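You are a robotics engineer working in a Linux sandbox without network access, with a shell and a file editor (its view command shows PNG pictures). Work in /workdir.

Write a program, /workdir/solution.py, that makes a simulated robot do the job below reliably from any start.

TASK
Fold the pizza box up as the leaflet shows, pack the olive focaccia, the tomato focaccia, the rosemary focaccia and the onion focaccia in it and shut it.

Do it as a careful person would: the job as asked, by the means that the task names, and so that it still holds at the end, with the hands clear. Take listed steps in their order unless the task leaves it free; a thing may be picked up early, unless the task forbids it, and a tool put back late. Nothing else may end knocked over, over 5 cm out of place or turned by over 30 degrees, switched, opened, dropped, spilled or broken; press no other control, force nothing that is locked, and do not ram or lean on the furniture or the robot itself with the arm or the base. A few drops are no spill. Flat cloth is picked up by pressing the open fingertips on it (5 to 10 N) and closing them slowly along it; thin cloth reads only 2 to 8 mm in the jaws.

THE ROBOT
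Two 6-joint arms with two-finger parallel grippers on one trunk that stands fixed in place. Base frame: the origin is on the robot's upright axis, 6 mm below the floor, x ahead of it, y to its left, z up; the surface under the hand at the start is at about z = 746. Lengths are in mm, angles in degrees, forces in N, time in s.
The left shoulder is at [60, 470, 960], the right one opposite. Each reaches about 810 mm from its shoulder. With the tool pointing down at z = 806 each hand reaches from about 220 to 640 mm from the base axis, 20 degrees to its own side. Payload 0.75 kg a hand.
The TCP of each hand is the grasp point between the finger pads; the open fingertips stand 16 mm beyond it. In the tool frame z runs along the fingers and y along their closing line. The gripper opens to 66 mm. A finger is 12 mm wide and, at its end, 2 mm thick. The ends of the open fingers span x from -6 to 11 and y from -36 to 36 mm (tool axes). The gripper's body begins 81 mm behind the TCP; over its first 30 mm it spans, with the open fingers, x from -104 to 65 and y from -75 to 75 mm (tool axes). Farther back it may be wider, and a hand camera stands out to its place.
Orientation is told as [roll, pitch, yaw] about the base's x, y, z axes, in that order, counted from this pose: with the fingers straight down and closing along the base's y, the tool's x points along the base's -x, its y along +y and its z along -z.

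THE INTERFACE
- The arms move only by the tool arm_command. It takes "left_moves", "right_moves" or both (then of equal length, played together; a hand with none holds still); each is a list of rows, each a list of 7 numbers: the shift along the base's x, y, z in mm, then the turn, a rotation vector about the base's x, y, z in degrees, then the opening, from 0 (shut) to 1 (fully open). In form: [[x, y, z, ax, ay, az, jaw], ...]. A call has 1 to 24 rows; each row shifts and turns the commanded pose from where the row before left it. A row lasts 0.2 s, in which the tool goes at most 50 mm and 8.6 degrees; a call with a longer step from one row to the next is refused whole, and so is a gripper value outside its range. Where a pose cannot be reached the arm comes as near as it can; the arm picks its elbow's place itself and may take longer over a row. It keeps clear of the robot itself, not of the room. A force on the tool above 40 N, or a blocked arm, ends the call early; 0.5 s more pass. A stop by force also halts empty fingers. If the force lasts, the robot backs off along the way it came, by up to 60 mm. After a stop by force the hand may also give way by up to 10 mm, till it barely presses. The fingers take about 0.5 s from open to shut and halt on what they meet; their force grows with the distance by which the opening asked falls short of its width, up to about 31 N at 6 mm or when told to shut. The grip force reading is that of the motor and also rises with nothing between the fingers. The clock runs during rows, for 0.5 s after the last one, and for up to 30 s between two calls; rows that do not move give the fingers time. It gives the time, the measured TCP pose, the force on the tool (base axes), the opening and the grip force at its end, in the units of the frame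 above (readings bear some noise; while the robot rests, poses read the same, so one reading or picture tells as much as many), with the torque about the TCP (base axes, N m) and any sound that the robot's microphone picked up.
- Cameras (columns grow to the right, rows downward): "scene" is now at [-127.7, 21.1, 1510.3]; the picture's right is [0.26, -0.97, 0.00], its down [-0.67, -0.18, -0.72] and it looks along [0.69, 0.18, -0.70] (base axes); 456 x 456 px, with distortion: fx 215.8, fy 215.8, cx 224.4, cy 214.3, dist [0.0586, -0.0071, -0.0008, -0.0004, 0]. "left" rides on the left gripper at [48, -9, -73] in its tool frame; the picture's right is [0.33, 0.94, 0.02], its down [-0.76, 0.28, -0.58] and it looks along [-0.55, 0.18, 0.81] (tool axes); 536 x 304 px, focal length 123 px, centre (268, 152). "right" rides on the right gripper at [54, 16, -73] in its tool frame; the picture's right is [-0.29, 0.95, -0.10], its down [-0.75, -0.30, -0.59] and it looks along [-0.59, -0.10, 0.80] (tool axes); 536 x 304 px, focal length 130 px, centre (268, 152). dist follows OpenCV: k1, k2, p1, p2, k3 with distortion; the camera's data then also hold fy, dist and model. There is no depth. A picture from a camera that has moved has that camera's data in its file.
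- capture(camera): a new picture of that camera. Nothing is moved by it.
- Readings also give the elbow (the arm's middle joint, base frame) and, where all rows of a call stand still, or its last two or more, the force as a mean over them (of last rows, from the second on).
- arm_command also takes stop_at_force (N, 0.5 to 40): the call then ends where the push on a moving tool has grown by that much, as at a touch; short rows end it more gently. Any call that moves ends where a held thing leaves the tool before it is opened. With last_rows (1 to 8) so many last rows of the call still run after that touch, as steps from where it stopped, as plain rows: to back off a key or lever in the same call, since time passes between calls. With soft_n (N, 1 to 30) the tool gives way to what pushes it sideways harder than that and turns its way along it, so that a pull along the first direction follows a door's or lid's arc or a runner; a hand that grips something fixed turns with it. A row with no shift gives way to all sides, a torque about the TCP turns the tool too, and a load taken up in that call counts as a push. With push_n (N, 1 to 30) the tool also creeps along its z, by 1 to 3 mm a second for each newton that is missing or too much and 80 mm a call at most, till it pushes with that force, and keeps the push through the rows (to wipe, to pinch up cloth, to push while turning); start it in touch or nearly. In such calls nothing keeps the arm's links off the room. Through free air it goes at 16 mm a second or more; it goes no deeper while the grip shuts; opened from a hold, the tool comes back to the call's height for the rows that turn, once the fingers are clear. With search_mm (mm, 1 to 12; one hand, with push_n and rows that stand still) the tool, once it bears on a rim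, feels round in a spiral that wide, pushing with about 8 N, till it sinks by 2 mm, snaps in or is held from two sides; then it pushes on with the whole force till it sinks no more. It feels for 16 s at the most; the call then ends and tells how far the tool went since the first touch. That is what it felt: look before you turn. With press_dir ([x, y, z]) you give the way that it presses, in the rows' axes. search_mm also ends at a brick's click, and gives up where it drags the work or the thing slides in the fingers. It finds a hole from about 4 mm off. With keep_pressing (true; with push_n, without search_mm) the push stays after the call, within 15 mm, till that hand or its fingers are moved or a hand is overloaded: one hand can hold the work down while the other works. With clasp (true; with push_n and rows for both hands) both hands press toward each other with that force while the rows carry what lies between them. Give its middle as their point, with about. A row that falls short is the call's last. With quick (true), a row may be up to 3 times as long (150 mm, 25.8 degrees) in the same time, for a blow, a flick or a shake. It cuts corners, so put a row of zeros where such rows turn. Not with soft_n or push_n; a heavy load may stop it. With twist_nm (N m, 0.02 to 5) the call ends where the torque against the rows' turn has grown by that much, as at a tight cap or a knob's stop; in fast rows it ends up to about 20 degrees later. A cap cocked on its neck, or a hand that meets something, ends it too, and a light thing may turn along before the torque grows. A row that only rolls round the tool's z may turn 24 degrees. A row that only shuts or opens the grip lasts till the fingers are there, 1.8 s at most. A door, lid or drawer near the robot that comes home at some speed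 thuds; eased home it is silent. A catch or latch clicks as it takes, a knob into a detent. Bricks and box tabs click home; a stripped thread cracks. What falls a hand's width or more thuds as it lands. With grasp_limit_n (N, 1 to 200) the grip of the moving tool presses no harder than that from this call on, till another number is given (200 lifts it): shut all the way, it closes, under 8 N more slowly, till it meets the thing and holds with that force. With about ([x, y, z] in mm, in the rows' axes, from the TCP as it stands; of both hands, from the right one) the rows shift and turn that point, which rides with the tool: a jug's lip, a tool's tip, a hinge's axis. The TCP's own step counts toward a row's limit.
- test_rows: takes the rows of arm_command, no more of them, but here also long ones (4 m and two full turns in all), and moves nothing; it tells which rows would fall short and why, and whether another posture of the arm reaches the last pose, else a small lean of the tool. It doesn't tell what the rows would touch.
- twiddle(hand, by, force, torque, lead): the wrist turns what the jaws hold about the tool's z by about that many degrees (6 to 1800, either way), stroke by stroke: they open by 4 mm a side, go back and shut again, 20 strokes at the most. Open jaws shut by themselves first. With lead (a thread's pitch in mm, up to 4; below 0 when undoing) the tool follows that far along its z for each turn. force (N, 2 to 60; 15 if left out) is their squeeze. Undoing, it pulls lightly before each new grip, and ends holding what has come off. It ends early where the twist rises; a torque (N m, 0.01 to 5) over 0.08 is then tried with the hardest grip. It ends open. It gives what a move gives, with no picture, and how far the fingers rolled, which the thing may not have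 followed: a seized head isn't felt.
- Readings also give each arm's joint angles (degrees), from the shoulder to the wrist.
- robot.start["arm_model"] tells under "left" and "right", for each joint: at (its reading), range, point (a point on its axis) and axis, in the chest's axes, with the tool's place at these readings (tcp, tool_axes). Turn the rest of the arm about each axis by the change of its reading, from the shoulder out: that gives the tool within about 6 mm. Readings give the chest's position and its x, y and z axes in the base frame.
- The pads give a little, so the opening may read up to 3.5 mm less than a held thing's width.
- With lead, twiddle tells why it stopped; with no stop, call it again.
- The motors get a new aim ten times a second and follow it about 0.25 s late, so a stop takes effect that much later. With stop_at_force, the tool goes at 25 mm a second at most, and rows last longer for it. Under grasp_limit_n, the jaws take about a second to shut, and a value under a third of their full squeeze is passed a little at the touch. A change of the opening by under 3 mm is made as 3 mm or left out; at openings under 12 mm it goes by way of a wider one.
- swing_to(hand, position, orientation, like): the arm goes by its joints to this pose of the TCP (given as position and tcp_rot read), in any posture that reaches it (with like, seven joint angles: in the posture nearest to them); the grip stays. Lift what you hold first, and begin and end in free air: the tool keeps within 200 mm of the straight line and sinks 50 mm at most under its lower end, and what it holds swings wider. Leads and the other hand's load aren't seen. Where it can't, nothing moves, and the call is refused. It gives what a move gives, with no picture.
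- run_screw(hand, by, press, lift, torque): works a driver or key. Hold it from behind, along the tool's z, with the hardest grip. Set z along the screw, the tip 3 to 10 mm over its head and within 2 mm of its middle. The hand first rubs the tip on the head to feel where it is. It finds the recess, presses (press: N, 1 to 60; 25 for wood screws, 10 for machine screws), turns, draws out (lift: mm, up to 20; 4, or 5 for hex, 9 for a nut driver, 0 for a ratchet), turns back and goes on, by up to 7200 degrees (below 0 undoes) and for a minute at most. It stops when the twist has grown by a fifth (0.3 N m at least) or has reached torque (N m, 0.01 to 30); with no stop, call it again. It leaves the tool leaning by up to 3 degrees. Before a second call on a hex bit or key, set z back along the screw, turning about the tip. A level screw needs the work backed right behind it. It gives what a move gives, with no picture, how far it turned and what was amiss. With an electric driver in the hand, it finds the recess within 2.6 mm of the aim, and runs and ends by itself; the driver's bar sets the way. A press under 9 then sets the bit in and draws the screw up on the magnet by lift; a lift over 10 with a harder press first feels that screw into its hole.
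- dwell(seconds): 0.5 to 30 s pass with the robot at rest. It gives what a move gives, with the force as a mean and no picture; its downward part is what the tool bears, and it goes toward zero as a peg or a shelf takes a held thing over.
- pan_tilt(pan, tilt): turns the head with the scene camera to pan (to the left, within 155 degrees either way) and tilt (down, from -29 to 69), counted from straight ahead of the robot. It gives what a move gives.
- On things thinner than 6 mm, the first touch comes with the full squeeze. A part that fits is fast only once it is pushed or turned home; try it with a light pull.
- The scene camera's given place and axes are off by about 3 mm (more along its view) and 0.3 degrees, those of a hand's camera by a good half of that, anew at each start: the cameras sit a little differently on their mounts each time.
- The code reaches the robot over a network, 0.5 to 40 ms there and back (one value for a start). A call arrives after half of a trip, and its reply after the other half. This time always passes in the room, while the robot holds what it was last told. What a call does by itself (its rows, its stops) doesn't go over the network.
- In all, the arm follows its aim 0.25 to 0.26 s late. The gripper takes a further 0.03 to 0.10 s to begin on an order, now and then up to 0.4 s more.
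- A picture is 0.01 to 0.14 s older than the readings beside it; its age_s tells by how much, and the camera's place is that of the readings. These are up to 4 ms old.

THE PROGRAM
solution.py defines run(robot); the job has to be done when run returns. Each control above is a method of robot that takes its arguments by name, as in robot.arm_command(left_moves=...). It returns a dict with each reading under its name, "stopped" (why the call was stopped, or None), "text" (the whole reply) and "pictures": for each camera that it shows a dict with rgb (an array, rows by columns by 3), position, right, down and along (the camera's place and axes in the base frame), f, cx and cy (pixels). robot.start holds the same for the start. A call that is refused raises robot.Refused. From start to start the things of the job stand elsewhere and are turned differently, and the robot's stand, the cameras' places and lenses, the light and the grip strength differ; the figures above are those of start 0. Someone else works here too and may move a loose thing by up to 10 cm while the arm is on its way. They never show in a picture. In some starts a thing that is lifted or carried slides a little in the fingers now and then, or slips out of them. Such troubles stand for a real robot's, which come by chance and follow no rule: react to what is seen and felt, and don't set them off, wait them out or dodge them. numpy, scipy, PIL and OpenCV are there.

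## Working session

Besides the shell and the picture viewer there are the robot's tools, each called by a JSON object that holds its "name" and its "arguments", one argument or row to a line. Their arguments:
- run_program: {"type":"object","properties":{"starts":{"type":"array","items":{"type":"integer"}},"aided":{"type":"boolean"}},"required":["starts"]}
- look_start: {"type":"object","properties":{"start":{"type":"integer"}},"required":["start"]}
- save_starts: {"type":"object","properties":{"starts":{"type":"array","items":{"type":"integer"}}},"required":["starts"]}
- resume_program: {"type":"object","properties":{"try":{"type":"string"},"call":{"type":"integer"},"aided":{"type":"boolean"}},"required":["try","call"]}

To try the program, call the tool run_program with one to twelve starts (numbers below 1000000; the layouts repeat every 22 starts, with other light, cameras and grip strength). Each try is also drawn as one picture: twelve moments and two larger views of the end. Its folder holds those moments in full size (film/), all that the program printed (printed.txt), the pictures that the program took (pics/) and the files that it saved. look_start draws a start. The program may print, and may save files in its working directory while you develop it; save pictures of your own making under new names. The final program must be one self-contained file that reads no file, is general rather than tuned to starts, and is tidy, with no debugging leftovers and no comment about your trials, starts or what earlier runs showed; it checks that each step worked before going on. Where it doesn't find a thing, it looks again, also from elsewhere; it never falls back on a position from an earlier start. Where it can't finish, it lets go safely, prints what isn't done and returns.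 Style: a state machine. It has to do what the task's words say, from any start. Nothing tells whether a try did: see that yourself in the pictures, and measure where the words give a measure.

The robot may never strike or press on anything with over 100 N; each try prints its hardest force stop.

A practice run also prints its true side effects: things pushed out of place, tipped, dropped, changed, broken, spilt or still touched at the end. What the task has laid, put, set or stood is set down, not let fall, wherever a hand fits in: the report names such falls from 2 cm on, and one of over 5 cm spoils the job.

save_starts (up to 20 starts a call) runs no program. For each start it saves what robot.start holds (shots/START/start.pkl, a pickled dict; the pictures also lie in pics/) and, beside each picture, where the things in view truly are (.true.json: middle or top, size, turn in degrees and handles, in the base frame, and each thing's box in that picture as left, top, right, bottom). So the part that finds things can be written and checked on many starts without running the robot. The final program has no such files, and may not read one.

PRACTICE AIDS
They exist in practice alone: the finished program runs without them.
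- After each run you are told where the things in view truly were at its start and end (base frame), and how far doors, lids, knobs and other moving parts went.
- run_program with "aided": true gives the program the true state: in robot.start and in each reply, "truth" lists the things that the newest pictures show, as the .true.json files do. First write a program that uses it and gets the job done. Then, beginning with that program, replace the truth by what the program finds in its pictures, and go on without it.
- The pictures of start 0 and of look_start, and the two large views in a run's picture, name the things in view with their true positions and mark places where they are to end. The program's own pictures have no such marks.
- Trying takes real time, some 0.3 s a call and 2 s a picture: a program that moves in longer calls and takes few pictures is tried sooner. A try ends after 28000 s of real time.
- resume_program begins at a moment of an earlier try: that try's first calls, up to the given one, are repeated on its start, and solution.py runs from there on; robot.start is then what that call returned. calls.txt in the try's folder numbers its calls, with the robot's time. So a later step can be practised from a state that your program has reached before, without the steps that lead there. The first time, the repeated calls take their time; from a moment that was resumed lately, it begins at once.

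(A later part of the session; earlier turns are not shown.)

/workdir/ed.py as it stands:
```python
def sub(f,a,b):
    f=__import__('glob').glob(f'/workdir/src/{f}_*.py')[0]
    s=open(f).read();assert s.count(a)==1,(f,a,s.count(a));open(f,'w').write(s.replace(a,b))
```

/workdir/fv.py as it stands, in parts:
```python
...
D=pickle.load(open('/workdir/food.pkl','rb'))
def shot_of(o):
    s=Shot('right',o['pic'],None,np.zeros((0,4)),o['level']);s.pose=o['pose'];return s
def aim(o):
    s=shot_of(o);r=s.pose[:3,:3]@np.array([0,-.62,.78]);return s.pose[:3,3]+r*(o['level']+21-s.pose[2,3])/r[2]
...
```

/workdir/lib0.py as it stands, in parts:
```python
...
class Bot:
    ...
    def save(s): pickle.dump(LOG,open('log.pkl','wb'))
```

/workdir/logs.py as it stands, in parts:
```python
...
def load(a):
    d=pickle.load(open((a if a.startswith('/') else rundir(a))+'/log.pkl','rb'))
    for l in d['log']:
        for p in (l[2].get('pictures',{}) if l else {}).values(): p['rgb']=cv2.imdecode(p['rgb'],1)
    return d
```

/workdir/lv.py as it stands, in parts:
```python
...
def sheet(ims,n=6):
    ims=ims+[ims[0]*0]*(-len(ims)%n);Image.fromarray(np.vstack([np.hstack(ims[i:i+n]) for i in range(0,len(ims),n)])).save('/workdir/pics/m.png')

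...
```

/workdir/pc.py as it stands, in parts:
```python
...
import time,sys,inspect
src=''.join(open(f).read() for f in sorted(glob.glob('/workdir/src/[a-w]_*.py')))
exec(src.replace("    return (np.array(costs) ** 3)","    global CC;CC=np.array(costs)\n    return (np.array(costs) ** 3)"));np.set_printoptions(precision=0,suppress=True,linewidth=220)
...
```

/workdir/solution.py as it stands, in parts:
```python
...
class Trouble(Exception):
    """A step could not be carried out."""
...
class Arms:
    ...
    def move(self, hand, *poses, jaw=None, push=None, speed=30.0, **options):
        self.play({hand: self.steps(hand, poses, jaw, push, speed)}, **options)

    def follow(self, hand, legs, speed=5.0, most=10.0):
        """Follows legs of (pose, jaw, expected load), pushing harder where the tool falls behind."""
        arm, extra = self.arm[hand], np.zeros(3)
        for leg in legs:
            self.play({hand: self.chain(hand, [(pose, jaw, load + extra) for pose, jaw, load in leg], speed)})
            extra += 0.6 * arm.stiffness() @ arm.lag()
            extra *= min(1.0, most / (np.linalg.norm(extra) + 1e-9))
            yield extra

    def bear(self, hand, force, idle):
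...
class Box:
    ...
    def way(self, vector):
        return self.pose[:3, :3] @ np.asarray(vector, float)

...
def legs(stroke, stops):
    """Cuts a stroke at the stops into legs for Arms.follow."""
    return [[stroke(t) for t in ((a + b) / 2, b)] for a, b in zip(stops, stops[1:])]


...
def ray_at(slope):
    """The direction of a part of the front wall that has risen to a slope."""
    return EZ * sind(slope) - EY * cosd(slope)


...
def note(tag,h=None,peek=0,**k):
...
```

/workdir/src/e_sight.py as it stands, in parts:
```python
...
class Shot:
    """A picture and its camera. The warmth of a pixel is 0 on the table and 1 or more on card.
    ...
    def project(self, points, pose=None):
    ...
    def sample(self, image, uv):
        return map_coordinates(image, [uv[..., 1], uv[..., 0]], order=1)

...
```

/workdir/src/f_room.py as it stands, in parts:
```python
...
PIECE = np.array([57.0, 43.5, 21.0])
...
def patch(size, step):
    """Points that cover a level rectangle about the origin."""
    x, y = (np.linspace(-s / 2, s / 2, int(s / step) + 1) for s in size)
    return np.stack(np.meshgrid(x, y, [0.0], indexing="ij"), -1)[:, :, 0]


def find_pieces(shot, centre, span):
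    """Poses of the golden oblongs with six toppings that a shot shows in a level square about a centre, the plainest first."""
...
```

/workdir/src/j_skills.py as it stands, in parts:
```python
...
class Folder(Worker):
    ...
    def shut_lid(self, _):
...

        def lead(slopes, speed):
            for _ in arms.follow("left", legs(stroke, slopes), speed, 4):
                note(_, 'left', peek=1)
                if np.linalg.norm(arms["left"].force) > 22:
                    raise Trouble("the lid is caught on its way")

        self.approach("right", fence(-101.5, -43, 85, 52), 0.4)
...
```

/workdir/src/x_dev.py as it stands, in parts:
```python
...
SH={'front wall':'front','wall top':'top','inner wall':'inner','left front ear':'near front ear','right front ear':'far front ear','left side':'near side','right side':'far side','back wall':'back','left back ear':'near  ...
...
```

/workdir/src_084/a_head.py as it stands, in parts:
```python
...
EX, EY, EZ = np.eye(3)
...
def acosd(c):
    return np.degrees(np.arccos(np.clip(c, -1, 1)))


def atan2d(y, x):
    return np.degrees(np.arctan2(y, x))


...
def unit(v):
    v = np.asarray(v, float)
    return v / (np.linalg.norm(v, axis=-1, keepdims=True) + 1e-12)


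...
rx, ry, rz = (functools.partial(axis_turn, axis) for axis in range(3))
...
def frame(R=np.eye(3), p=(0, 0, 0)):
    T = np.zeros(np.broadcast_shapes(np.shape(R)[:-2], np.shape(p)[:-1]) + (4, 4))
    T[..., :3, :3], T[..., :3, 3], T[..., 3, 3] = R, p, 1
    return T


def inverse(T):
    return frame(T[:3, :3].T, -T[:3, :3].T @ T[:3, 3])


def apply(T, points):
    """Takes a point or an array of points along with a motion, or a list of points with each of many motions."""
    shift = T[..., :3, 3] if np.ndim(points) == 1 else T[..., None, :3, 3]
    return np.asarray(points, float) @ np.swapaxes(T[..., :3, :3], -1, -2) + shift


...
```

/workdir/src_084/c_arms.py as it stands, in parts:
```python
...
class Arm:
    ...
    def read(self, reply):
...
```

View /workdir/runs/085_start33/film.png

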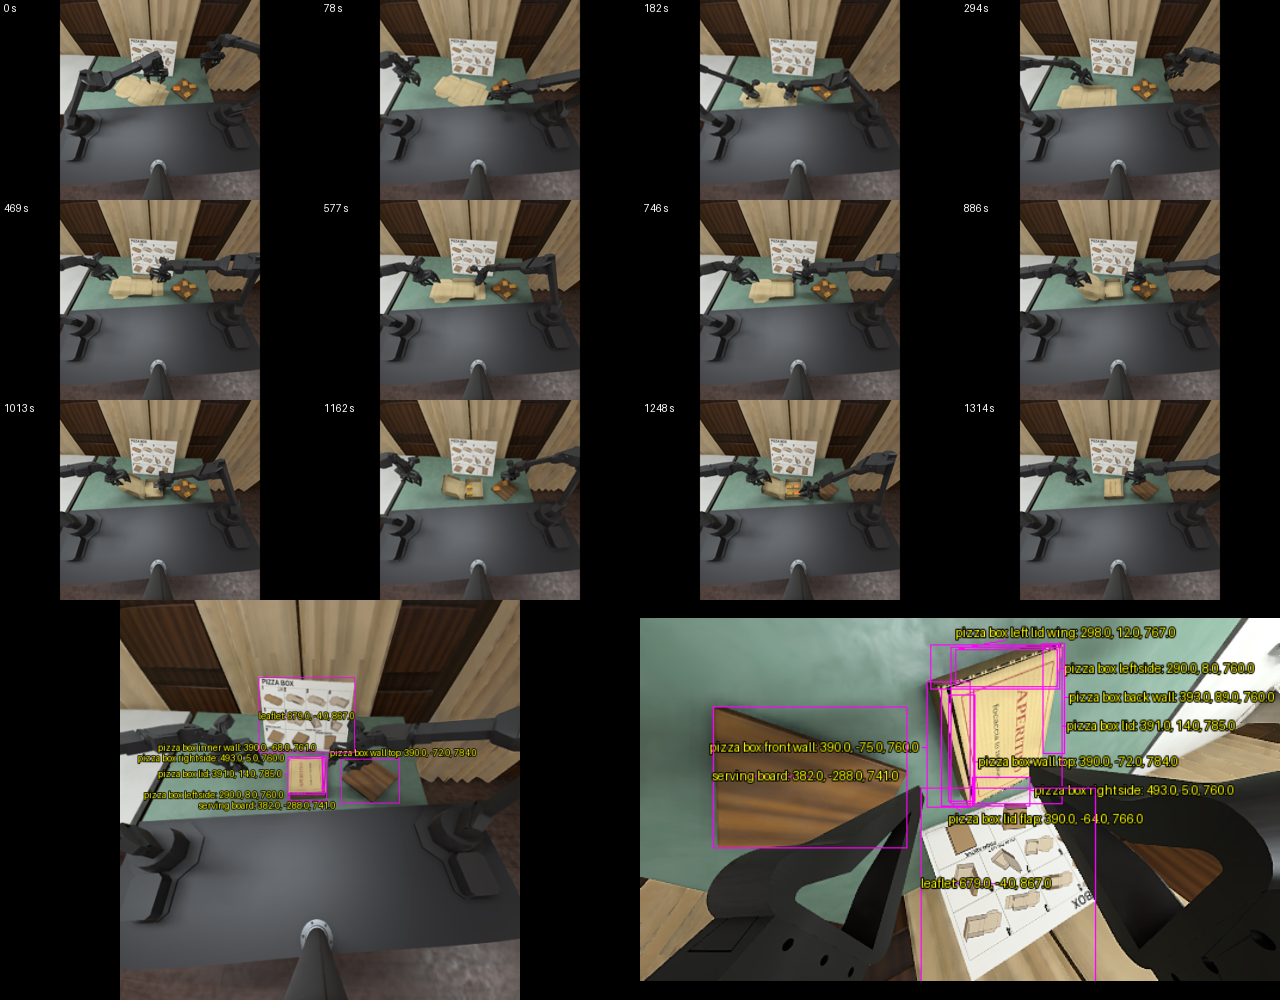

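```bash
cd /workdir && grep -n "arms.follow" src/*.py | cut -c1-170; cat ed.py; cat res.py; cat logs.py
```

```text
src/j_skills.py:196:        for _ in arms.follow("left", [[stroke(t) for t in (a, (a + b) / 2, b)] for a, b in zip(angles, angles[1:])]):
src/j_skills.py:241:        for _ in arms.follow("left", legs(stroke, np.linspace(0, top, 4)), 8, 4):
src/j_skills.py:266:        for _, force in zip(arms.follow("right", legs(stroke, np.linspace(start + 18, top, 4)), most=6), (12, 12, 12)):
src/j_skills.py:284:        for _ in arms.follow("right", legs(stroke, np.linspace(start, upright, 4)), most=6):
src/j_skills.py:287:            for _ in arms.follow("right", legs(functools.partial(stroke, upright), slopes), most=7):
src/j_skills.py:298:        for _ in arms.follow("right", [[(front_grip(self.box, lean, 28, 0, height), 28 / OPENING, -4 * EZ)] for height in (13, 8)], 3, 7):
src/j_skills.py:463:            for _ in arms.follow("left", legs(stroke, slopes), speed, 4):
src/j_skills.py:481:        for _ in arms.follow("right", tuck, 3, 6):
def sub(f,a,b):
    f=__import__('glob').glob(f'/workdir/src/{f}_*.py')[0]
    s=open(f).read();assert s.count(a)==1,(f,a,s.count(a));open(f,'w').write(s.replace(a,b))
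"""res.py RUN N: appends the saved state at call N of a run to solution.py"""
import logs,sys,pickle,base64
m=pickle.load(open(logs.rundir(sys.argv[1])+'/log.pkl','rb'))['marks'];n=int(sys.argv[2])
if n not in m: sys.exit(f'marks: {list(m)}')
open('/workdir/solution.py','a').write(f'\nRESUME=({n},{base64.b85encode(m[n])!r})\n')
import glob,pickle,cv2
def rundir(a): return sorted(glob.glob('/workdir/runs/*'))[-1] if a=='-' else sorted(glob.glob('/workdir/runs/'+(a.replace('_','_start') if '_' in a else a+'*')))[-1]
def load(a):
    d=pickle.load(open((a if a.startswith('/') else rundir(a))+'/log.pkl','rb'))
    for l in d['log']:
        for p in (l[2].get('pictures',{}) if l else {}).values(): p['rgb']=cv2.imdecode(p['rgb'],1)
    return d
```

```bash
cd /workdir && for d in runs/08[1-5]_*; do f=$d/detail.txt; [ -f $f ] && python3 - $f <<'E'
import sys,re
L=open(sys.argv[1]).read().split('\n');o=[];g=[];dz=''
for l in L:
    m=re.search(r'landed r.*dz=(\S+)',l)
    if m: dz=m[1]
    m=re.search(r'landed l.*dz=(\S+)',l)
    if m: dl=m[1]
    m=re.search(r' glide (\S+) (\S+)',l)
    if m: g.append((float(m[1]),float(m[2])))
    m=re.search(r' edge (\S+) .*F\[(\S+) (\S+) (\S+)\].*crease=\[(\S+)',l)
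    if m: e=f'e{m[1]} F{m[2]},{m[4]} c{m[5]}'
    m=re.search(r' reached (\d+)',l)
    if m: o.append(f"r{dz} l{dl} z{'/'.join(f'{z:.0f}' for x,z in g)} x{g[-1][0]:.0f} {e} >{m[1]}");g=[]
print(sys.argv[1][5:-11],' | '.join(o))
E
done
```

```text
083_start44 r6.7 l-1.5 z6/2/-0/0/1/3 x0 e1.2 F9,3 c101 >51 | r6.3 l-0.6 z6/3/2/1/1/0 x-2 e0.4 F-15,0 c-99 >55
083_start47 r-0.5 l-0.2 z7/2/0/1/0/0 x0 e0.5 F13,1 c101 >52 | r3.8 l-0.3 z5/2/2/1/1/1 x-0 e0.5 F-16,9 c-100 >58
083_start49 r0.3 l-0.8 z6/0/1/0/0/2 x1 e1.1 F13,1 c102 >53 | r5.0 l-0.4 z4/2/1/1/1/1 x-2 e1.2 F-16,4 c-99 >23 | r3.6 l-0.8 z6/4/2/1/2/1 x-2 e1.0 F-16,4 c-97 >26
083_start51 r3.9 l0.4 z6/2/2/1/0/2 x1 e1.1 F10,5 c102 >10 | r4.1 l0.6 z5/2/1/0/1/2 x0 e0.2 F13,2 c101 >52 | r5.0 l-1.5 z6/3/1/1/2/1 x-1 e0.4 F-16,8 c-100 >62
083_start59 r4.6 l-1.0 z4/2/0/0/1/3 x-0 e2.8 F4,9 c86 >0 | r4.8 l-1.4 z3/1/2/1/0/2 x1 e0.0 F13,2 c102 >50 | r0.8 l-2.2 z4/2/1/1/1/1 x-2 e0.9 F-19,4 c-98 >57
084_start28 r5.3 l-2.7 z7/-0/1/1/0/1 x1 e0.2 F12,3 c102 >49 | r2.7 l-2.9 z5/3/2/1/0/0 x-0 e0.1 F-12,6 c-97 >57
084_start31 r1.2 l-2.1 z5/2/1/1/0/1 x-0 e0.3 F12,1 c101 >50 | r1.9 l-2.6 z5/3/2/2/1/0 x-1 e0.8 F-15,5 c-99 >65
084_start36 r5.7 l-2.6 z6/3/0/0/0/1 x0 e0.6 F13,2 c101 >53 | r2.5 l-2.0 z6/4/2/1/1/0 x-0 e0.2 F-14,2 c-100 >19
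084_start43 r-1.9 l-1.3 z5/2/0/-0/0/1 x-1 e0.6 F13,2 c100 >54 | r-1.9 l-1.6 z6/4/2/1/0/0 x2 e-0.0 F-11,-2 c-99 >76
085_start30 r4.4 l-2.3 z5/3/1/0/0/0 x0 e1.0 F12,4 c101 >52 | r2.5 l0.6 z2/3/2/0/0/-0 x1 e-0.5 F-12,-1 c-101 >43
085_start33 r5.6 l-2.2 z3/1/0/0/0/1 x-0 e0.3 F13,2 c100 >53 | r0.2 l-2.4 z5/3/2/2/0/0 x2 e0.5 F-14,2 c-100 >71
085_start34 r4.8 l-1.9 z4/2/1/0/-0/0 x-1 e0.5 F11,1 c100 >49 | r1.7 l-2.9 z6/3/2/1/1/0 x1 e0.6 F-13,0 c-98 >84
085_start66 r7.7 l-1.9 z6/0/0/1/1/2 x1 e1.2 F13,2 c102 >12 | r7.8 l-2.2 z7/4/1/1/3/3 x1 e3.0 F7,12 c99 >0 | r7.9 l-2.2 z6/4/1/0/2/2 x2 e2.9 F5,11 c96 >0 | r2.4 l-2.2 z6/4/3/-0/1/1 x0 e0.2 F9,6 c101 >52 | r2.5 l-2.2 z7/4/1/1/1/0 x-2 e0.1 F-17,1 c-98 >60Traceback (most recent call last):
  File "<stdin>", line 13, in <module>
IndexError: list index out of range
Traceback (most recent call last):
  File "<stdin>", line 13, in <module>
IndexError: list index out of range
Traceback (most recent call last):
  File "<stdin>", line 13, in <module>
IndexError: list index out of range
Traceback (most recent call last):
  File "<stdin>", line 13, in <module>
IndexError: list index out of range
Traceback (most recent call last):
  File "<stdin>", line 13, in <module>
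IndexError: list index out of range
Traceback (most recent call last):
  File "<stdin>", line 13, in <module>
IndexError: list index out of range
Traceback (most recent call last):
  File "<stdin>", line 13, in <module>
IndexError: list index out of range
Traceback (most recent call last):
  File "<stdin>", line 13, in <module>
IndexError: list index out of range
Traceback (most recent call last):
  File "<stdin>", line 13, in <module>
IndexError: list index out of range
Traceback (most recent call last):
  File "<stdin>", line 13, in <module>
IndexError: list index out of range
```

```bash
cd /workdir && cp -r src src_085 && export OMP_NUM_THREADS=1 && cat > /tmp/e.py <<'E'
import sys,re;sys.path.insert(0,'/workdir')
from ed import sub
# follow becomes a plain method with an optional check after each leg
sub('c','''    def follow(self, hand, legs, speed=5.0, most=10.0):
        """Follows legs of (pose, jaw, expected load), pushing harder where the tool falls behind."""''','''    def follow(self, hand, legs, speed=5.0, most=10.0, after=None):
        """Follows legs of (pose, jaw, expected load), pushing harder where the tool falls behind; calls after for each."""''')
sub('c','''            yield extra
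''','''            note(extra, hand, peek=1)
            if after:
                after()
''')
f='/workdir/src/j_skills.py';s=open(f).read()
s=s.replace('''        for _, force in zip(arms.follow("right", legs(stroke, np.linspace(start + 18, top, 4)), most=6), (12, 12, 12)):
            note(_, 'right', peek=1)
            arms.move("left", push=box.way(-force * ray_at(low + 90)))
            note('pin', 'left')
''','''        arms.follow("right", legs(stroke, np.linspace(start + 18, top, 4)), most=6,
                    after=lambda: arms.move("left", push=box.way(-12 * ray_at(low + 90))))
''')
s=s.replace('''        def lead(slopes, speed):
            for _ in arms.follow("left", legs(stroke, slopes), speed, 4):
                note(_, 'left', peek=1)
                if np.linalg.norm(arms["left"].force) > 22:
                    raise Trouble("the lid is caught on its way")
''','''        def check_lid():
            if np.linalg.norm(arms["left"].force) > 22:
                raise Trouble("the lid is caught on its way")

        def lead(slopes, speed):
            arms.follow("left", legs(stroke, slopes), speed, 4, check_lid)
''')
s,n=re.subn(r"for _ in (arms\.follow\(.*\)):\n +note\(_.*\n",r"\1\n",s);print(n)
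open(f,'w').write(s)
E
python3 /tmp/e.py; grep -c "for _ in arms.follow" src/j_skills.py
cat > final.py <<'E'
"""builds the final solution.py"""
import glob,re,py_compile
s='\n\n\n'.join(open(f).read().strip('\n') for f in sorted(glob.glob('/workdir/src/[a-w]_*.py')))+'\n'
s=re.sub(r'(?m)^ +note\(.*\n','',s);assert 'note(' not in s
open('/workdir/solution.py','w').write(s);py_compile.compile('/workdir/solution.py',doraise=True);print(s.count('\n'),'lines; longest',max(map(len,s.split('\n'))))
E
python3 final.py; python3 -m pyflakes solution.py 2>&1 | head; python3 -m pycodestyle --version
```

```text
6
0
1885 lines; longest 148
python3.13: No module named pyflakes
python3.13: No module named pycodestyle
```

{"name": "run_program", "arguments": {
  "starts": [38,39]
}}

```text
start 38: the program ran to its end; ended at 1369 s after 654 calls; force stops 0; side effects: none; picture: runs/086_start38/film.png
truly, at the start (base frame, mm): pizza box middle [402.0, 67.0, 750.0], turned 5.0 degrees; olive focaccia middle [311.0, -193.0, 771.0], turned 98.0 degrees; pizza box inside top [402.0, 69.0, 752.0], turned 5.0 degrees; tomato focaccia middle [286.0, -312.0, 771.0], turned 86.0 degrees; rosemary focaccia middle [375.0, -297.0, 771.0], turned -17.0 degrees; onion focaccia middle [391.0, -230.0, 771.0], turned 49.0 degrees; pizza box left side middle [277.0, 57.0, 750.0], turned to 0.0 degrees (shut 90.0, open 0.0); pizza box front wall middle [411.0, -38.0, 750.0], turned to -0.0 degrees (shut 90.0, open 0.0); pizza box left front ear middle [286.0, -50.0, 750.0], turned to -0.0 degrees (shut 90.0, open 0.0); pizza box wall top middle [413.0, -65.0, 750.0], turned to -0.0 degrees (shut 90.0, open 0.0); serving board middle [341.0, -256.0, 755.0], turned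 -9.0 degrees; pizza box inner wall middle [416.0, -92.0, 750.0], turned to -0.0 degrees (shut 90.0, open 0.0); pizza box back wall middle [393.0, 173.0, 750.0], turned to -0.0 degrees (shut 90.0, open 0.0); pizza box left back ear middle [268.0, 161.0, 750.0], turned to 0.0 degrees (shut 90.0, open 0.0); pizza box right side middle [527.0, 78.0, 750.0], turned to 0.0 degrees (shut 90.0, open 0.0); pizza box right front ear middle [536.0, -29.0, 750.0], turned to -0.0 degrees (shut 90.0, open 0.0)
truly, at the end (base frame, mm): pizza box middle [413.0, 41.0, 750.0], turned -16.0 degrees; pizza box wall top middle [391.0, -35.0, 798.0], turned to 90.7 degrees (shut 90.0, open 0.0); pizza box front wall middle [390.0, -38.0, 774.0], turned to 89.4 degrees (shut 90.0, open 0.0); pizza box lid flap middle [394.0, -27.0, 777.0], turned to 86.8 degrees (shut 90.0, open 0.0); pizza box inner wall middle [392.0, -31.0, 774.0], turned to 88.5 degrees (shut 90.0, open 0.0); pizza box lid middle [415.0, 47.0, 797.0], turned to 92.9 degrees (shut 90.0, open 0.0); pizza box left lid wing middle [325.0, 71.0, 779.0], turned to 99.9 degrees (shut 90.0, open 0.0); pizza box left side middle [316.0, 69.0, 774.0], turned to 89.6 degrees (shut 90.0, open 0.0); pizza box left back ear middle [364.0, 136.0, 774.0], turned to 90.9 degrees (shut 90.0, open 0.0); pizza box back wall middle [437.0, 120.0, 774.0], turned to 87.6 degrees (shut 90.0, open 0.0); pizza box right side middle [511.0, 12.0, 774.0], turned to 89.6 degrees (shut 90.0, open 0.0); serving board middle [341.0, -256.0, 755.0], turned -9.0 degrees; leaflet middle [704.0, 84.0, 881.0], turned -76.0 degrees
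truly, parts that move: pizza box left side turns from 90 (shut) to 0 (open) degrees: 0 at the start, 0 to 148.5 on the way, 89.6 at the end; pizza box front wall turns from 90 (shut) to 0 (open) degrees: -0 at the start, -0 to 91 on the way, 89.4 at the end; pizza box left front ear turns from 90 (shut) to 0 (open) degrees: -0 at the start, -28.3 to 153.9 on the way, 89.6 at the end; pizza box wall top turns from 90 (shut) to 0 (open) degrees: -0 at the start, -0 to 119.6 on the way, 90.7 at the end; pizza box inner wall turns from 90 (shut) to 0 (open) degrees: -0 at the start, -0 to 107.7 on the way, 88.5 at the end; pizza box back wall turns from 90 (shut) to 0 (open) degrees: -0 at the start, -1.5 to 90.8 on the way, 87.6 at the end; pizza box left back ear turns from 90 (shut) to 0 (open) degrees: 0 at the start, -28.6 to 170.5 on the way, 90.9 at the end; pizza box right side turns from 90 (shut) to 0 (open) degrees: 0 at the start, 0 to 143.4 on the way, 89.6 at the end
The box is folded, holds the four focaccias and is shut.

start 39: the program ran to its end; ended at 1300 s after 640 calls; force stops 0; side effects: none; picture: runs/086_start39/film.png
truly, at the start (base frame, mm): pizza box middle [295.0, 101.0, 733.0], turned -6.0 degrees; olive focaccia middle [474.0, -308.0, 753.0], turned -104.0 degrees; pizza box inside top [295.0, 102.0, 734.0], turned -6.0 degrees; tomato focaccia middle [395.0, -283.0, 753.0], turned 128.0 degrees; rosemary focaccia middle [436.0, -403.0, 753.0], turned 91.0 degrees; onion focaccia middle [363.0, -382.0, 753.0], turned -150.0 degrees; serving board middle [416.0, -340.0, 737.0], turned -12.0 degrees; pizza box right front ear middle [409.0, -18.0, 733.0], turned to -0.0 degrees (shut 90.0, open 0.0);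 pizza box front wall middle [285.0, -5.0, 733.0], turned to -0.0 degrees (shut 90.0, open 0.0); pizza box wall top middle [282.0, -32.0, 733.0], turned to -0.0 degrees (shut 90.0, open 0.0); pizza box right side middle [420.0, 89.0, 733.0], turned to 0.0 degrees (shut 90.0, open 0.0); pizza box inner wall middle [279.0, -59.0, 733.0], turned to -0.0 degrees (shut 90.0, open 0.0); pizza box right back ear middle [430.0, 193.0, 733.0], turned to 0.0 degrees (shut 90.0, open 0.0); pizza box back wall middle [305.0, 206.0, 733.0], turned to -0.0 degrees (shut 90.0, open 0.0); pizza box left side middle [170.0, 113.0, 733.0], turned to 0.0 degrees (shut 90.0, open 0.0); pizza box left back ear middle [180.0, 217.0, 733.0], turned to 0.0 degrees (shut 90.0, open 0.0)
truly, at the end (base frame, mm): pizza box middle [384.0, 21.0, 733.0], turned -3.0 degrees; pizza box inside top [384.0, 22.0, 734.0], turned -3.0 degrees; pizza box wall top middle [380.0, -58.0, 781.0], turned to 88.2 degrees (shut 90.0, open 0.0); pizza box front wall middle [379.0, -61.0, 757.0], turned to 89.4 degrees (shut 90.0, open 0.0); pizza box inner wall middle [380.0, -54.0, 757.0], turned to 91.0 degrees (shut 90.0, open 0.0); pizza box lid flap middle [380.0, -50.0, 755.0], turned to 87.0 degrees (shut 90.0, open 0.0); pizza box lid middle [384.0, 26.0, 778.0], turned to 93.1 degrees (shut 90.0, open 0.0); pizza box left lid wing middle [290.0, 29.0, 759.0], turned to 99.8 degrees (shut 90.0, open 0.0); pizza box left side middle [282.0, 26.0, 757.0], turned to 89.5 degrees (shut 90.0, open 0.0); pizza box left back ear middle [314.0, 103.0, 757.0], turned to 89.5 degrees (shut 90.0, open 0.0); pizza box back wall middle [388.0, 103.0, 757.0], turned to 89.2 degrees (shut 90.0, open 0.0); pizza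 box right side middle [485.0, 15.0, 757.0], turned to 89.5 degrees (shut 90.0, open 0.0); serving board middle [416.0, -340.0, 737.0], turned -12.0 degrees; leaflet middle [724.0, 181.0, 864.0], turned -101.0 degrees
truly, parts that move: pizza box right front ear turns from 90 (shut) to 0 (open) degrees: -0 at the start, -15.1 to 148 on the way, 89.6 at the end; pizza box front wall turns from 90 (shut) to 0 (open) degrees: -0 at the start, -0 to 91.2 on the way, 89.4 at the end; pizza box wall top turns from 90 (shut) to 0 (open) degrees: -0 at the start, -0 to 119.4 on the way, 88.2 at the end; pizza box right side turns from 90 (shut) to 0 (open) degrees: 0 at the start, 0 to 143.4 on the way, 89.5 at the end; pizza box inner wall turns from 90 (shut) to 0 (open) degrees: -0 at the start, -0 to 109.5 on the way, 91 at the end; pizza box right back ear turns from 90 (shut) to 0 (open) degrees: 0 at the start, -15.3 to 161.8 on the way, 89.5 at the end; pizza box back wall turns from 90 (shut) to 0 (open) degrees: -0 at the start, -1.4 to 90.7 on the way, 89.2 at the end; pizza box left side turns from 90 (shut) to 0 (open) degrees: 0 at the start, 0 to 147.8 on the way, 89.5 at the end
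The box is folded, holds the four focaccias and is shut.
```

```bash
cd /workdir && cp solution.py final_086.py && export OMP_NUM_THREADS=1 && ls shots | tr '\n' ' '; ls shots/1 shots/1/pics; python3 - <<'E'
import json,glob,collections,pickle
S=collections.defaultdict(set)
for f in glob.glob('/workdir/shots/*/pics/*.true.json'):
    d=json.load(open(f));d=d if isinstance(d,list) else d.get('things',d)
    for t in d: S[t['name']].add(tuple(t.get('size',())))
for f in glob.glob('/workdir/runs/08[2-5]*/log.pkl'):
    for l in pickle.load(open(f,'rb'))['log'][:60]:
        for t in (l[2].get('truth',[]) if l else []): S[t['name']].add(tuple(t.get('size',())))
for k,v in S.items(): print(k,len(v),sorted(v)[0],sorted(v)[-1] if len(v)>1 else '')
print([t for t in d if t['name']=='leaflet'])
E
cat fv.py fe.py mkfood.py
```

```text
0 1 10 11 12 13 14 15 16 17 18 19 2 20 21 3 4 5 6 7 8 9 shots/1:
pics
start.pkl

shots/1/pics:
000_left.json
000_left.png
000_left.true.json
000_right.json
000_right.png
000_right.true.json
000_scene.json
000_scene.png
000_scene.true.json
pizza box 1 (203.0, 163.0, 3.0) 
olive focaccia 18 (54.0, 41.0, 20.0) (61.0, 46.0, 21.0)
pizza box inside 1 (176.0, 126.0) 
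tomato focaccia 18 (54.0, 41.0, 20.0) (61.0, 46.0, 21.0)
rosemary focaccia 18 (54.0, 41.0, 20.0) (61.0, 46.0, 21.0)
onion focaccia 18 (54.0, 41.0, 20.0) (61.0, 46.0, 21.0)
pizza box left side 1 () 
pizza box left front ear 1 () 
pizza box front wall 1 () 
pizza box wall top 1 () 
pizza box left back ear 1 () 
pizza box back wall 1 () 
pizza box inner wall 1 () 
pizza box right side 1 () 
pizza box right front ear 1 () 
serving board 20 (167.0, 204.0, 11.0) (195.0, 198.0, 13.0)
pizza box right back ear 1 () 
pizza box left lid wing 1 () 
pizza box right lid wing 1 () 
pizza box lid 1 () 
pizza box lid flap 1 () 
leaflet 1 (420.0, 193.0, 265.0) 
[]
import glob,pickle,sys
exec(''.join(open(f).read() for f in sorted(glob.glob('/workdir/src/[a-h]_*.py'))))
from PIL import Image
D=pickle.load(open('/workdir/food.pkl','rb'))
def shot_of(o):
    s=Shot('right',o['pic'],None,np.zeros((0,4)),o['level']);s.pose=o['pose'];return s
def aim(o):
    s=shot_of(o);r=s.pose[:3,:3]@np.array([0,-.62,.78]);return s.pose[:3,3]+r*(o['level']+21-s.pose[2,3])/r[2]
if __name__=='__main__':
    ims=[]
    for i in eval('np.r_[%s]'%sys.argv[1]):
        o=D[i];im=o['pic']['rgb'][:170,150:400].copy()
        im=cv2.resize(im,None,fx=1.25,fy=1.25,interpolation=cv2.INTER_CUBIC)
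        cv2.putText(im,f"{i} {o['run'][9:]} #{o['n']}",(3,12),0,.45,(255,255,0),1);ims.append(im)
    ims+=[ims[0]*0]*(-len(ims)%5)
    Image.fromarray(np.vstack([np.hstack(ims[i:i+5]) for i in range(0,len(ims),5)])).save('/workdir/pics/m.png')
from fv import *
np.set_printoptions(precision=3,suppress=True,linewidth=200)
def evaluate(find,verbose=0):
    tp=[];fp=[];err=[];miss=[]
    for i,o in enumerate(D):
        s=shot_of(o);c=aim(o)
        if o['box'] and np.abs(apply(inverse(o['box'][0]),c)[:2]).max()<130: c[2]=o['level']+12
        else: c[2]=o['level']+21
        found=find(s,c,300);used=set()
        for k,f in o['food'].items():
            cor=s.project(apply(f,patch((62,48),8))+10*EZ);r=f[:3,3]-s.pose[:3,3]
            vis=s.inside(cor).all() and s.sample(s.red,cor).mean()>0 and (s.sample(cv2.blur(s.rgb[...,0],(7,7)),cor)>60).all() and np.abs(f[:2,3]-c[:2]).max()<115 and abs(f[2,3]-c[2])<6 and np.hypot(*r[:2])<-r[2]*1.1
            m=[j for j,(sc,p) in enumerate(found) if np.linalg.norm(p[:2,3]-f[:2,3])<(12 if vis else 35)];used|=set(m)
            if vis and m:
                sc,p=found[m[0]];E=inverse(f)@p;tp.append((sc,i,k));err.append((E[0,3],E[1,3],wrap(atan2d(E[1,0],E[0,0]),180),*(p[:2,3]-f[:2,3]),i))
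            elif vis: miss.append((i,k))
        fp+=[(sc,i) for j,(sc,p) in enumerate(found) if j not in used]
    err=np.array(err);r=lambda l:[(round(float(a[0]),3),*a[1:]) for a in l]
    print('n',len(tp),'miss',miss,'\n tp',r(sorted(tp)[:6]),'\n fp',r(sorted(fp)[::-1][:6]),'\n err',np.percentile(np.abs(err[:,:3]),[50,90,100],axis=0).T.round(1).tolist(),[int(e[5]) for e in err if abs(e[2])>7])
    return err
if __name__=='__main__': evaluate(find_pieces)
def show(find,idx):
    ims=[]
    for i in idx:
        o=D[i];s=shot_of(o);c=aim(o)
        c[2]=o['level']+(12 if o['box'] and np.abs(apply(inverse(o['box'][0]),c)[:2]).max()<130 else 21)
        uv=s.project(patch((300,300),1)+c+10*EZ);top=np.stack([s.sample(ch,uv) for ch in cv2.split(s.rgb)],-1).astype('uint8').copy()
        px=lambda P:np.int32((P[...,1::-1]-c[1::-1]+150)*16)
        for sc,p in find(s,c,300)[:5]:
            cv2.polylines(top,[px(apply(p,np.array([(1,1,0),(1,-1,0),(-1,-1,0),(-1,1,0)])*PIECE/2))],1,(0,255,255),1,shift=4);cv2.putText(top,f'{sc:.3f}',tuple(int(v) for v in px(p[:3,3])//16-[20,30]),0,.4,(255,255,255))
        for f in o['food'].values(): cv2.circle(top,tuple(int(v) for v in px(f[:3,3])//16),2,(0,0,255),-1)
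        cv2.putText(top,str(i),(3,12),0,.45,(255,255,0));ims.append(top)
    ims+=[ims[0]*0]*(-len(ims)%5)
    Image.fromarray(np.vstack([np.hstack(ims[i:i+5]) for i in range(0,len(ims),5)])).save('/workdir/pics/m.png')
"""collects right-camera shots that look down on food"""
import logs,glob,pickle,numpy as np,sys,os
out=[]
for d in sorted(glob.glob('/workdir/runs/*')):
    if int(os.path.basename(d)[:3])<81 or not os.path.exists(d+'/log.pkl'): continue
    L=logs.load(d);looks={n for l in L['looks'] for n in l['n']}
    first=min(looks) if looks else 0
    for n,s in L['shots'].items():
        e=L['log'][n-1]
        if e is None or n in looks or n<first-8 or e[1].get('camera')!='right' or not s['food']: continue
        if n<first and n!=max(m for m in L['shots'] if m<first): continue
        lk=[l for l in L['looks'] if l['n'][0]<n and l['true']]
        out.append(dict(run=os.path.basename(d),n=n,pic=e[2]['pictures']['right'],pose=s['pose'],level=s['level'],food={k:v[0] for k,v in s['food'].items()},size={k:v[1]['size'] for k,v in s['food'].items()},box=lk[-1]['true'] if lk else None))
pickle.dump(out,open('/workdir/food.pkl','wb'))
import collections;print(collections.Counter(o['run'] for o in out))
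```

```bash
cd /workdir && export OMP_NUM_THREADS=1 && python3 - <<'E'
import json,glob,cv2,numpy as np
ims=[]
for s in range(22):
    d=json.load(open(f'shots/{s}/pics/000_scene.true.json'));d=d if isinstance(d,list) else d['things']
    t=[t for t in d if t['name']=='leaflet']
    if not t: print('none',s);continue
    k=[k for k in t[0] if 'box' in k][0];l,u,r,b=map(int,t[0][k] if not isinstance(t[0][k],dict) else t[0][k]['scene'])
    ims.append(cv2.resize(cv2.imread(f'shots/{s}/pics/000_scene.png')[u:b,l:r],(250,180),interpolation=cv2.INTER_CUBIC))
ims+=[ims[0]*0]*(-len(ims)%6)
cv2.imwrite('pics/leaf.png',np.vstack([np.hstack(ims[i:i+6]) for i in range(0,len(ims),6)]))
E
sed -i "s/o\['level'\]);s.pose/o['level'],[]);s.pose/" fv.py; python3 mkfood.py | tail -1 | cut -c1-50; cat > fk.py <<'E'
from fv import *
C=[]
for i,o in enumerate(D):
    s=shot_of(o);c=aim(o);c[2]=o['level']+21
    if o['box'] and np.abs(apply(inverse(o['box'][0]),c)[:2]).max()<130: continue
    for p in find_pieces(s,c,300):
        k=min(o['food'],key=lambda k:np.linalg.norm((o['food'][k]-p)[:3,3]))
        if np.linalg.norm((o['food'][k]-p)[:3,3])<9: C.append((i,k,p))
pickle.dump(C,open('/tmp/kinds.pkl','wb'));print(len(C))
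rows=[]
for k in('ol','to','ro','on'):
    row=[]
    for run in sorted({o['run'] for o in D}):
        m=[c for c in C if c[1]==k and D[c[0]]['run']==run]
        if not m: row.append(np.zeros((100,76,3),'uint8'));continue
        i,_,p=m[0];s=shot_of(D[i]);uv=s.project(apply(p,patch((66,50),2/3)+10*EZ));row.append(np.stack([s.sample(ch,uv) for ch in cv2.split(s.rgb)],-1).astype('uint8'))
    rows.append(np.hstack(row[-20:]))
Image.fromarray(np.vstack(rows)).save('pics/m.png')
E
python3 fk.py
```

```text
none 0
none 1
none 2
none 3
none 4
none 5
none 6
none 7
none 8
none 9
none 10
none 11
none 12
none 13
none 14
none 15
none 16
none 17
none 18
none 19
none 20
none 21
Counter({'084_start43': 22, '084_start36': 19, '08
229Traceback (most recent call last):
  File "<stdin>", line 9, in <module>
IndexError: list index out of range
```

View /workdir/pics/leaf.png

```text
The path /workdir/pics/leaf.png does not exist. Please provide a valid path.
```

View /workdir/pics/m.png

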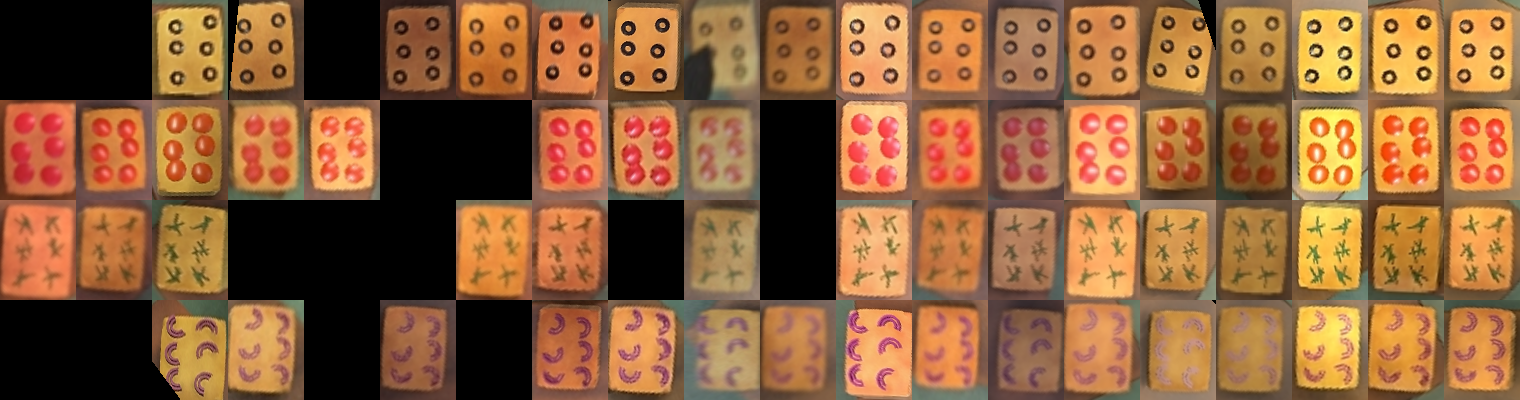

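```bash
cd /workdir && export OMP_NUM_THREADS=1 && cat > fk2.py <<'E'
from fv import *
C=pickle.load(open('/tmp/kinds.pkl','rb'));V=collections.defaultdict(list)
for i,k,p in C:
    s=shot_of(D[i]);uv=s.project(apply(p,patch(PIECE[:2]-14,1.5).reshape(-1,3)+10*EZ))
    c=np.stack([s.sample(ch,uv) for ch in cv2.split(np.log(cv2.GaussianBlur(s.rgb,(0,0),.8)+15))],-1)
    dark=c@[1,1,0];v=unit(c[dark>np.median(dark)].mean(0)-c[dark<np.percentile(dark,20)].mean(0));V[k].append(v)
M={k:unit(np.median(v,0)) for k,v in V.items()}
for k,v in V.items():
    a=acosd(np.array(v)@np.array(list(M.values())).T);j=list(M).index(k);mg=np.delete(a,j,1).min(1)-a[:,j]
    print(k,M[k].round(2),len(v),np.percentile(a[:,j],[50,90,100]).round(),np.sort(mg)[:5].round())
E
python3 fk2.py; python3 - <<'E'
import logs,glob,cv2,numpy as np,os
ims=[]
for d in sorted(glob.glob('runs/08[2-5]_*')):
    L=logs.load(os.path.abspath(d))['log'];best=None
    for l in L:
        if not l or l[0]!='capture' or l[1]['camera']=='scene': continue
        for t in l[2].get('truth',[]):
            if t['name']=='leaflet':
                b=[v for k,v in t.items() if 'box' in k or 'pix' in k][0];b=list(b.values())[0] if isinstance(b,dict) else b
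                a,u,r,bo=[max(0,int(v)) for v in b];im=l[2]['pictures'][l[1]['camera']]['rgb'][u:bo,a:r]
                if not im.size: continue
                sc=(im.min(2)>120).sum()*(im.min(2)>120).mean()**2*(1 if bo<300 else .3)
                if best is None or sc>best[0]: best=(sc,im)
    if best: ims.append(cv2.resize(best[1][::-1,::-1,::-1],(300,200),interpolation=cv2.INTER_CUBIC))
ims+=[ims[0]*0]*(-len(ims)%5)
cv2.imwrite('pics/leaf.png',np.vstack([np.hstack(ims[i:i+5]) for i in range(0,len(ims),5)]))
E
```

```text
to [0.07 0.79 0.61] 48 [12. 21. 23.] [-1. 11. 11. 11. 13.]
ro [0.65 0.5  0.57] 65 [ 4.  8. 12.] [-4. -4. -3. -1.  0.]
ol [0.57 0.61 0.55] 50 [ 2.  5. 10.] [2. 2. 3. 3. 3.]
on [0.55 0.83 0.  ] 66 [ 8. 20. 36.] [-20.  -6.   1.   4.  11.]Traceback (most recent call last):
  File "<stdin>", line 9, in <module>
IndexError: list index out of range
```

```bash
cd /workdir && export OMP_NUM_THREADS=1 && cat > fk2.py <<'E'
from fv import *
C=pickle.load(open('/tmp/kinds.pkl','rb'));SH={i:shot_of(D[i]) for i,_,_ in C}
def ev(name,f):
    V=collections.defaultdict(list)
    for i,k,p in C: V[k].append(f(SH[i],p))
    M={k:unit(np.median(v,0)) for k,v in V.items()};print(name)
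    for k,v in V.items():
        a=acosd(np.array(v)@np.array(list(M.values())).T);j=list(M).index(k);mg=np.delete(a,j,1).min(1)-a[:,j]
        print('  ',k,M[k].round(2),np.percentile(a[:,j],[50,90,100]).round(),np.sort(mg)[:4].round(),np.percentile(atan2d(*np.array(v)[:,:2].T),[0,5,95,100]).round())
def mk(blur,inset,fn):
    def f(s,p):
        uv=s.project(apply(p,patch(PIECE[:2]-inset,1.5)+10*EZ))
        c=cv2.GaussianBlur(np.stack([s.sample(ch,uv) for ch in cv2.split(fn(s.rgb))],-1),(0,0),blur)
        c=(c-cv2.GaussianBlur(c,(0,0),5)).reshape(-1,3)
        return unit(c@[1,1,0]@c)
    return f
ev('b2',mk(2,12,lambda a:np.log(a+15)));ev('b2 lin',mk(2,12,lambda a:a));ev('b3 sqrt',mk(2.7,12,np.sqrt))
E
python3 fk2.py; python3 - <<'E'
import logs
L=logs.load('085_33')['log']
print([(l[0],l[1],t) for l in L for t in l[2].get('truth',[]) if t['name']=='leaflet'][3])
E
```

```text
b2
   to [0.05 0.86 0.5 ] [11. 25. 29.] [-23.   9.  10.  10.] [-2. -0. 10. 37.]
   ro [0.66 0.48 0.57] [ 5. 10. 15.] [-5. -4. -4. -3.] [46. 47. 59. 62.]
   ol [0.58 0.61 0.54] [ 4.  8. 11.] [3. 3. 4. 4.] [39. 40. 46. 47.]
   on [ 0.55  0.83 -0.08] [10. 23. 38.] [-19.  -9.  -1.   1.] [22. 28. 41. 45.]
b2 lin
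   to [0.12 0.93 0.35] [ 8. 16. 33.] [-20.  22.  23.  24.] [-3.  2. 18. 42.]
   ro [0.85 0.45 0.27] [ 4.  9. 12.] [-5. -5. -5. -4.] [53. 55. 67. 70.]
   ol [0.79 0.56 0.24] [3. 7. 9.] [-3. -3. -3. -3.] [50. 50. 60. 62.]
   on [ 0.71  0.7  -0.08] [ 7. 15. 25.] [-4.  1.  2.  3.] [30. 36. 50. 56.]
b3 sqrt
   to [0.09 0.89 0.45] [10. 20. 33.] [-28.  14.  15.  16.] [-3.  1. 14. 42.]
   ro [0.73 0.49 0.47] [ 4.  8. 12.] [-5. -5. -4. -4.] [48. 50. 62. 64.]
   ol [0.67 0.6  0.44] [ 3.  8. 10.] [1. 1. 1. 1.] [45. 46. 53. 53.]
   on [ 0.63  0.78 -0.04] [ 7. 17. 29.] [-7.  3.  3.  7.] [26. 33. 44. 51.]
('capture', {'camera': 'left'}, {'name': 'leaflet', 'centre': [679.0, -4.0, 867.0], 'size': [420.0, 193.0, 265.0], 'yaw': -99.0, 'tilt': 0, 'foot_top_z': [735.0, 1000.0]})
```

```bash
cd /workdir && export OMP_NUM_THREADS=1 && cat > leaf.py <<'E'
from lv import *
import logs,os
ims=[]
for d in sorted(glob.glob('runs/08[2-5]_*')):
    G=logs.load(os.path.abspath(d));L=G['log'];t=[t for l in L if l for t in l[2].get('truth',[]) if t['name']=='leaflet'][0]
    T=frame(rz(t['yaw'])@rx(62),np.array(t['centre'])+rz(t['yaw'])@[0,-22,0]);u,v=np.meshgrid(np.linspace(-220,220,300),np.linspace(155,-155,200));P=apply(T,np.stack([u,v,0*u],-1).reshape(-1,3)).reshape(200,300,3);best=(0,0)
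    for n,o in G['shots'].items():
        l=L[n-1];c=l[1]['camera']
        if c=='scene': continue
        s=Shot.__new__(Shot);p=l[2]['pictures'][c];s.rgb=p['rgb'];s.pose=o['pose'];s.focal=np.array([p['f']]*2);s.centre=np.array([p['cx'],p['cy']]);s.dist=np.zeros(5)
        uv=s.project(P);im=cv2.remap(s.rgb,*np.float32(np.moveaxis(uv,-1,0)),cv2.INTER_CUBIC);sc=(im[...,0]>90).mean()**8*np.ptp(uv.reshape(-1,2),axis=0).min()
        if sc>best[0]: best=(sc,im)
    ims.append(best[1])
sheet(ims,5)
E
python3 leaf.py
```

```text
(no output)
```

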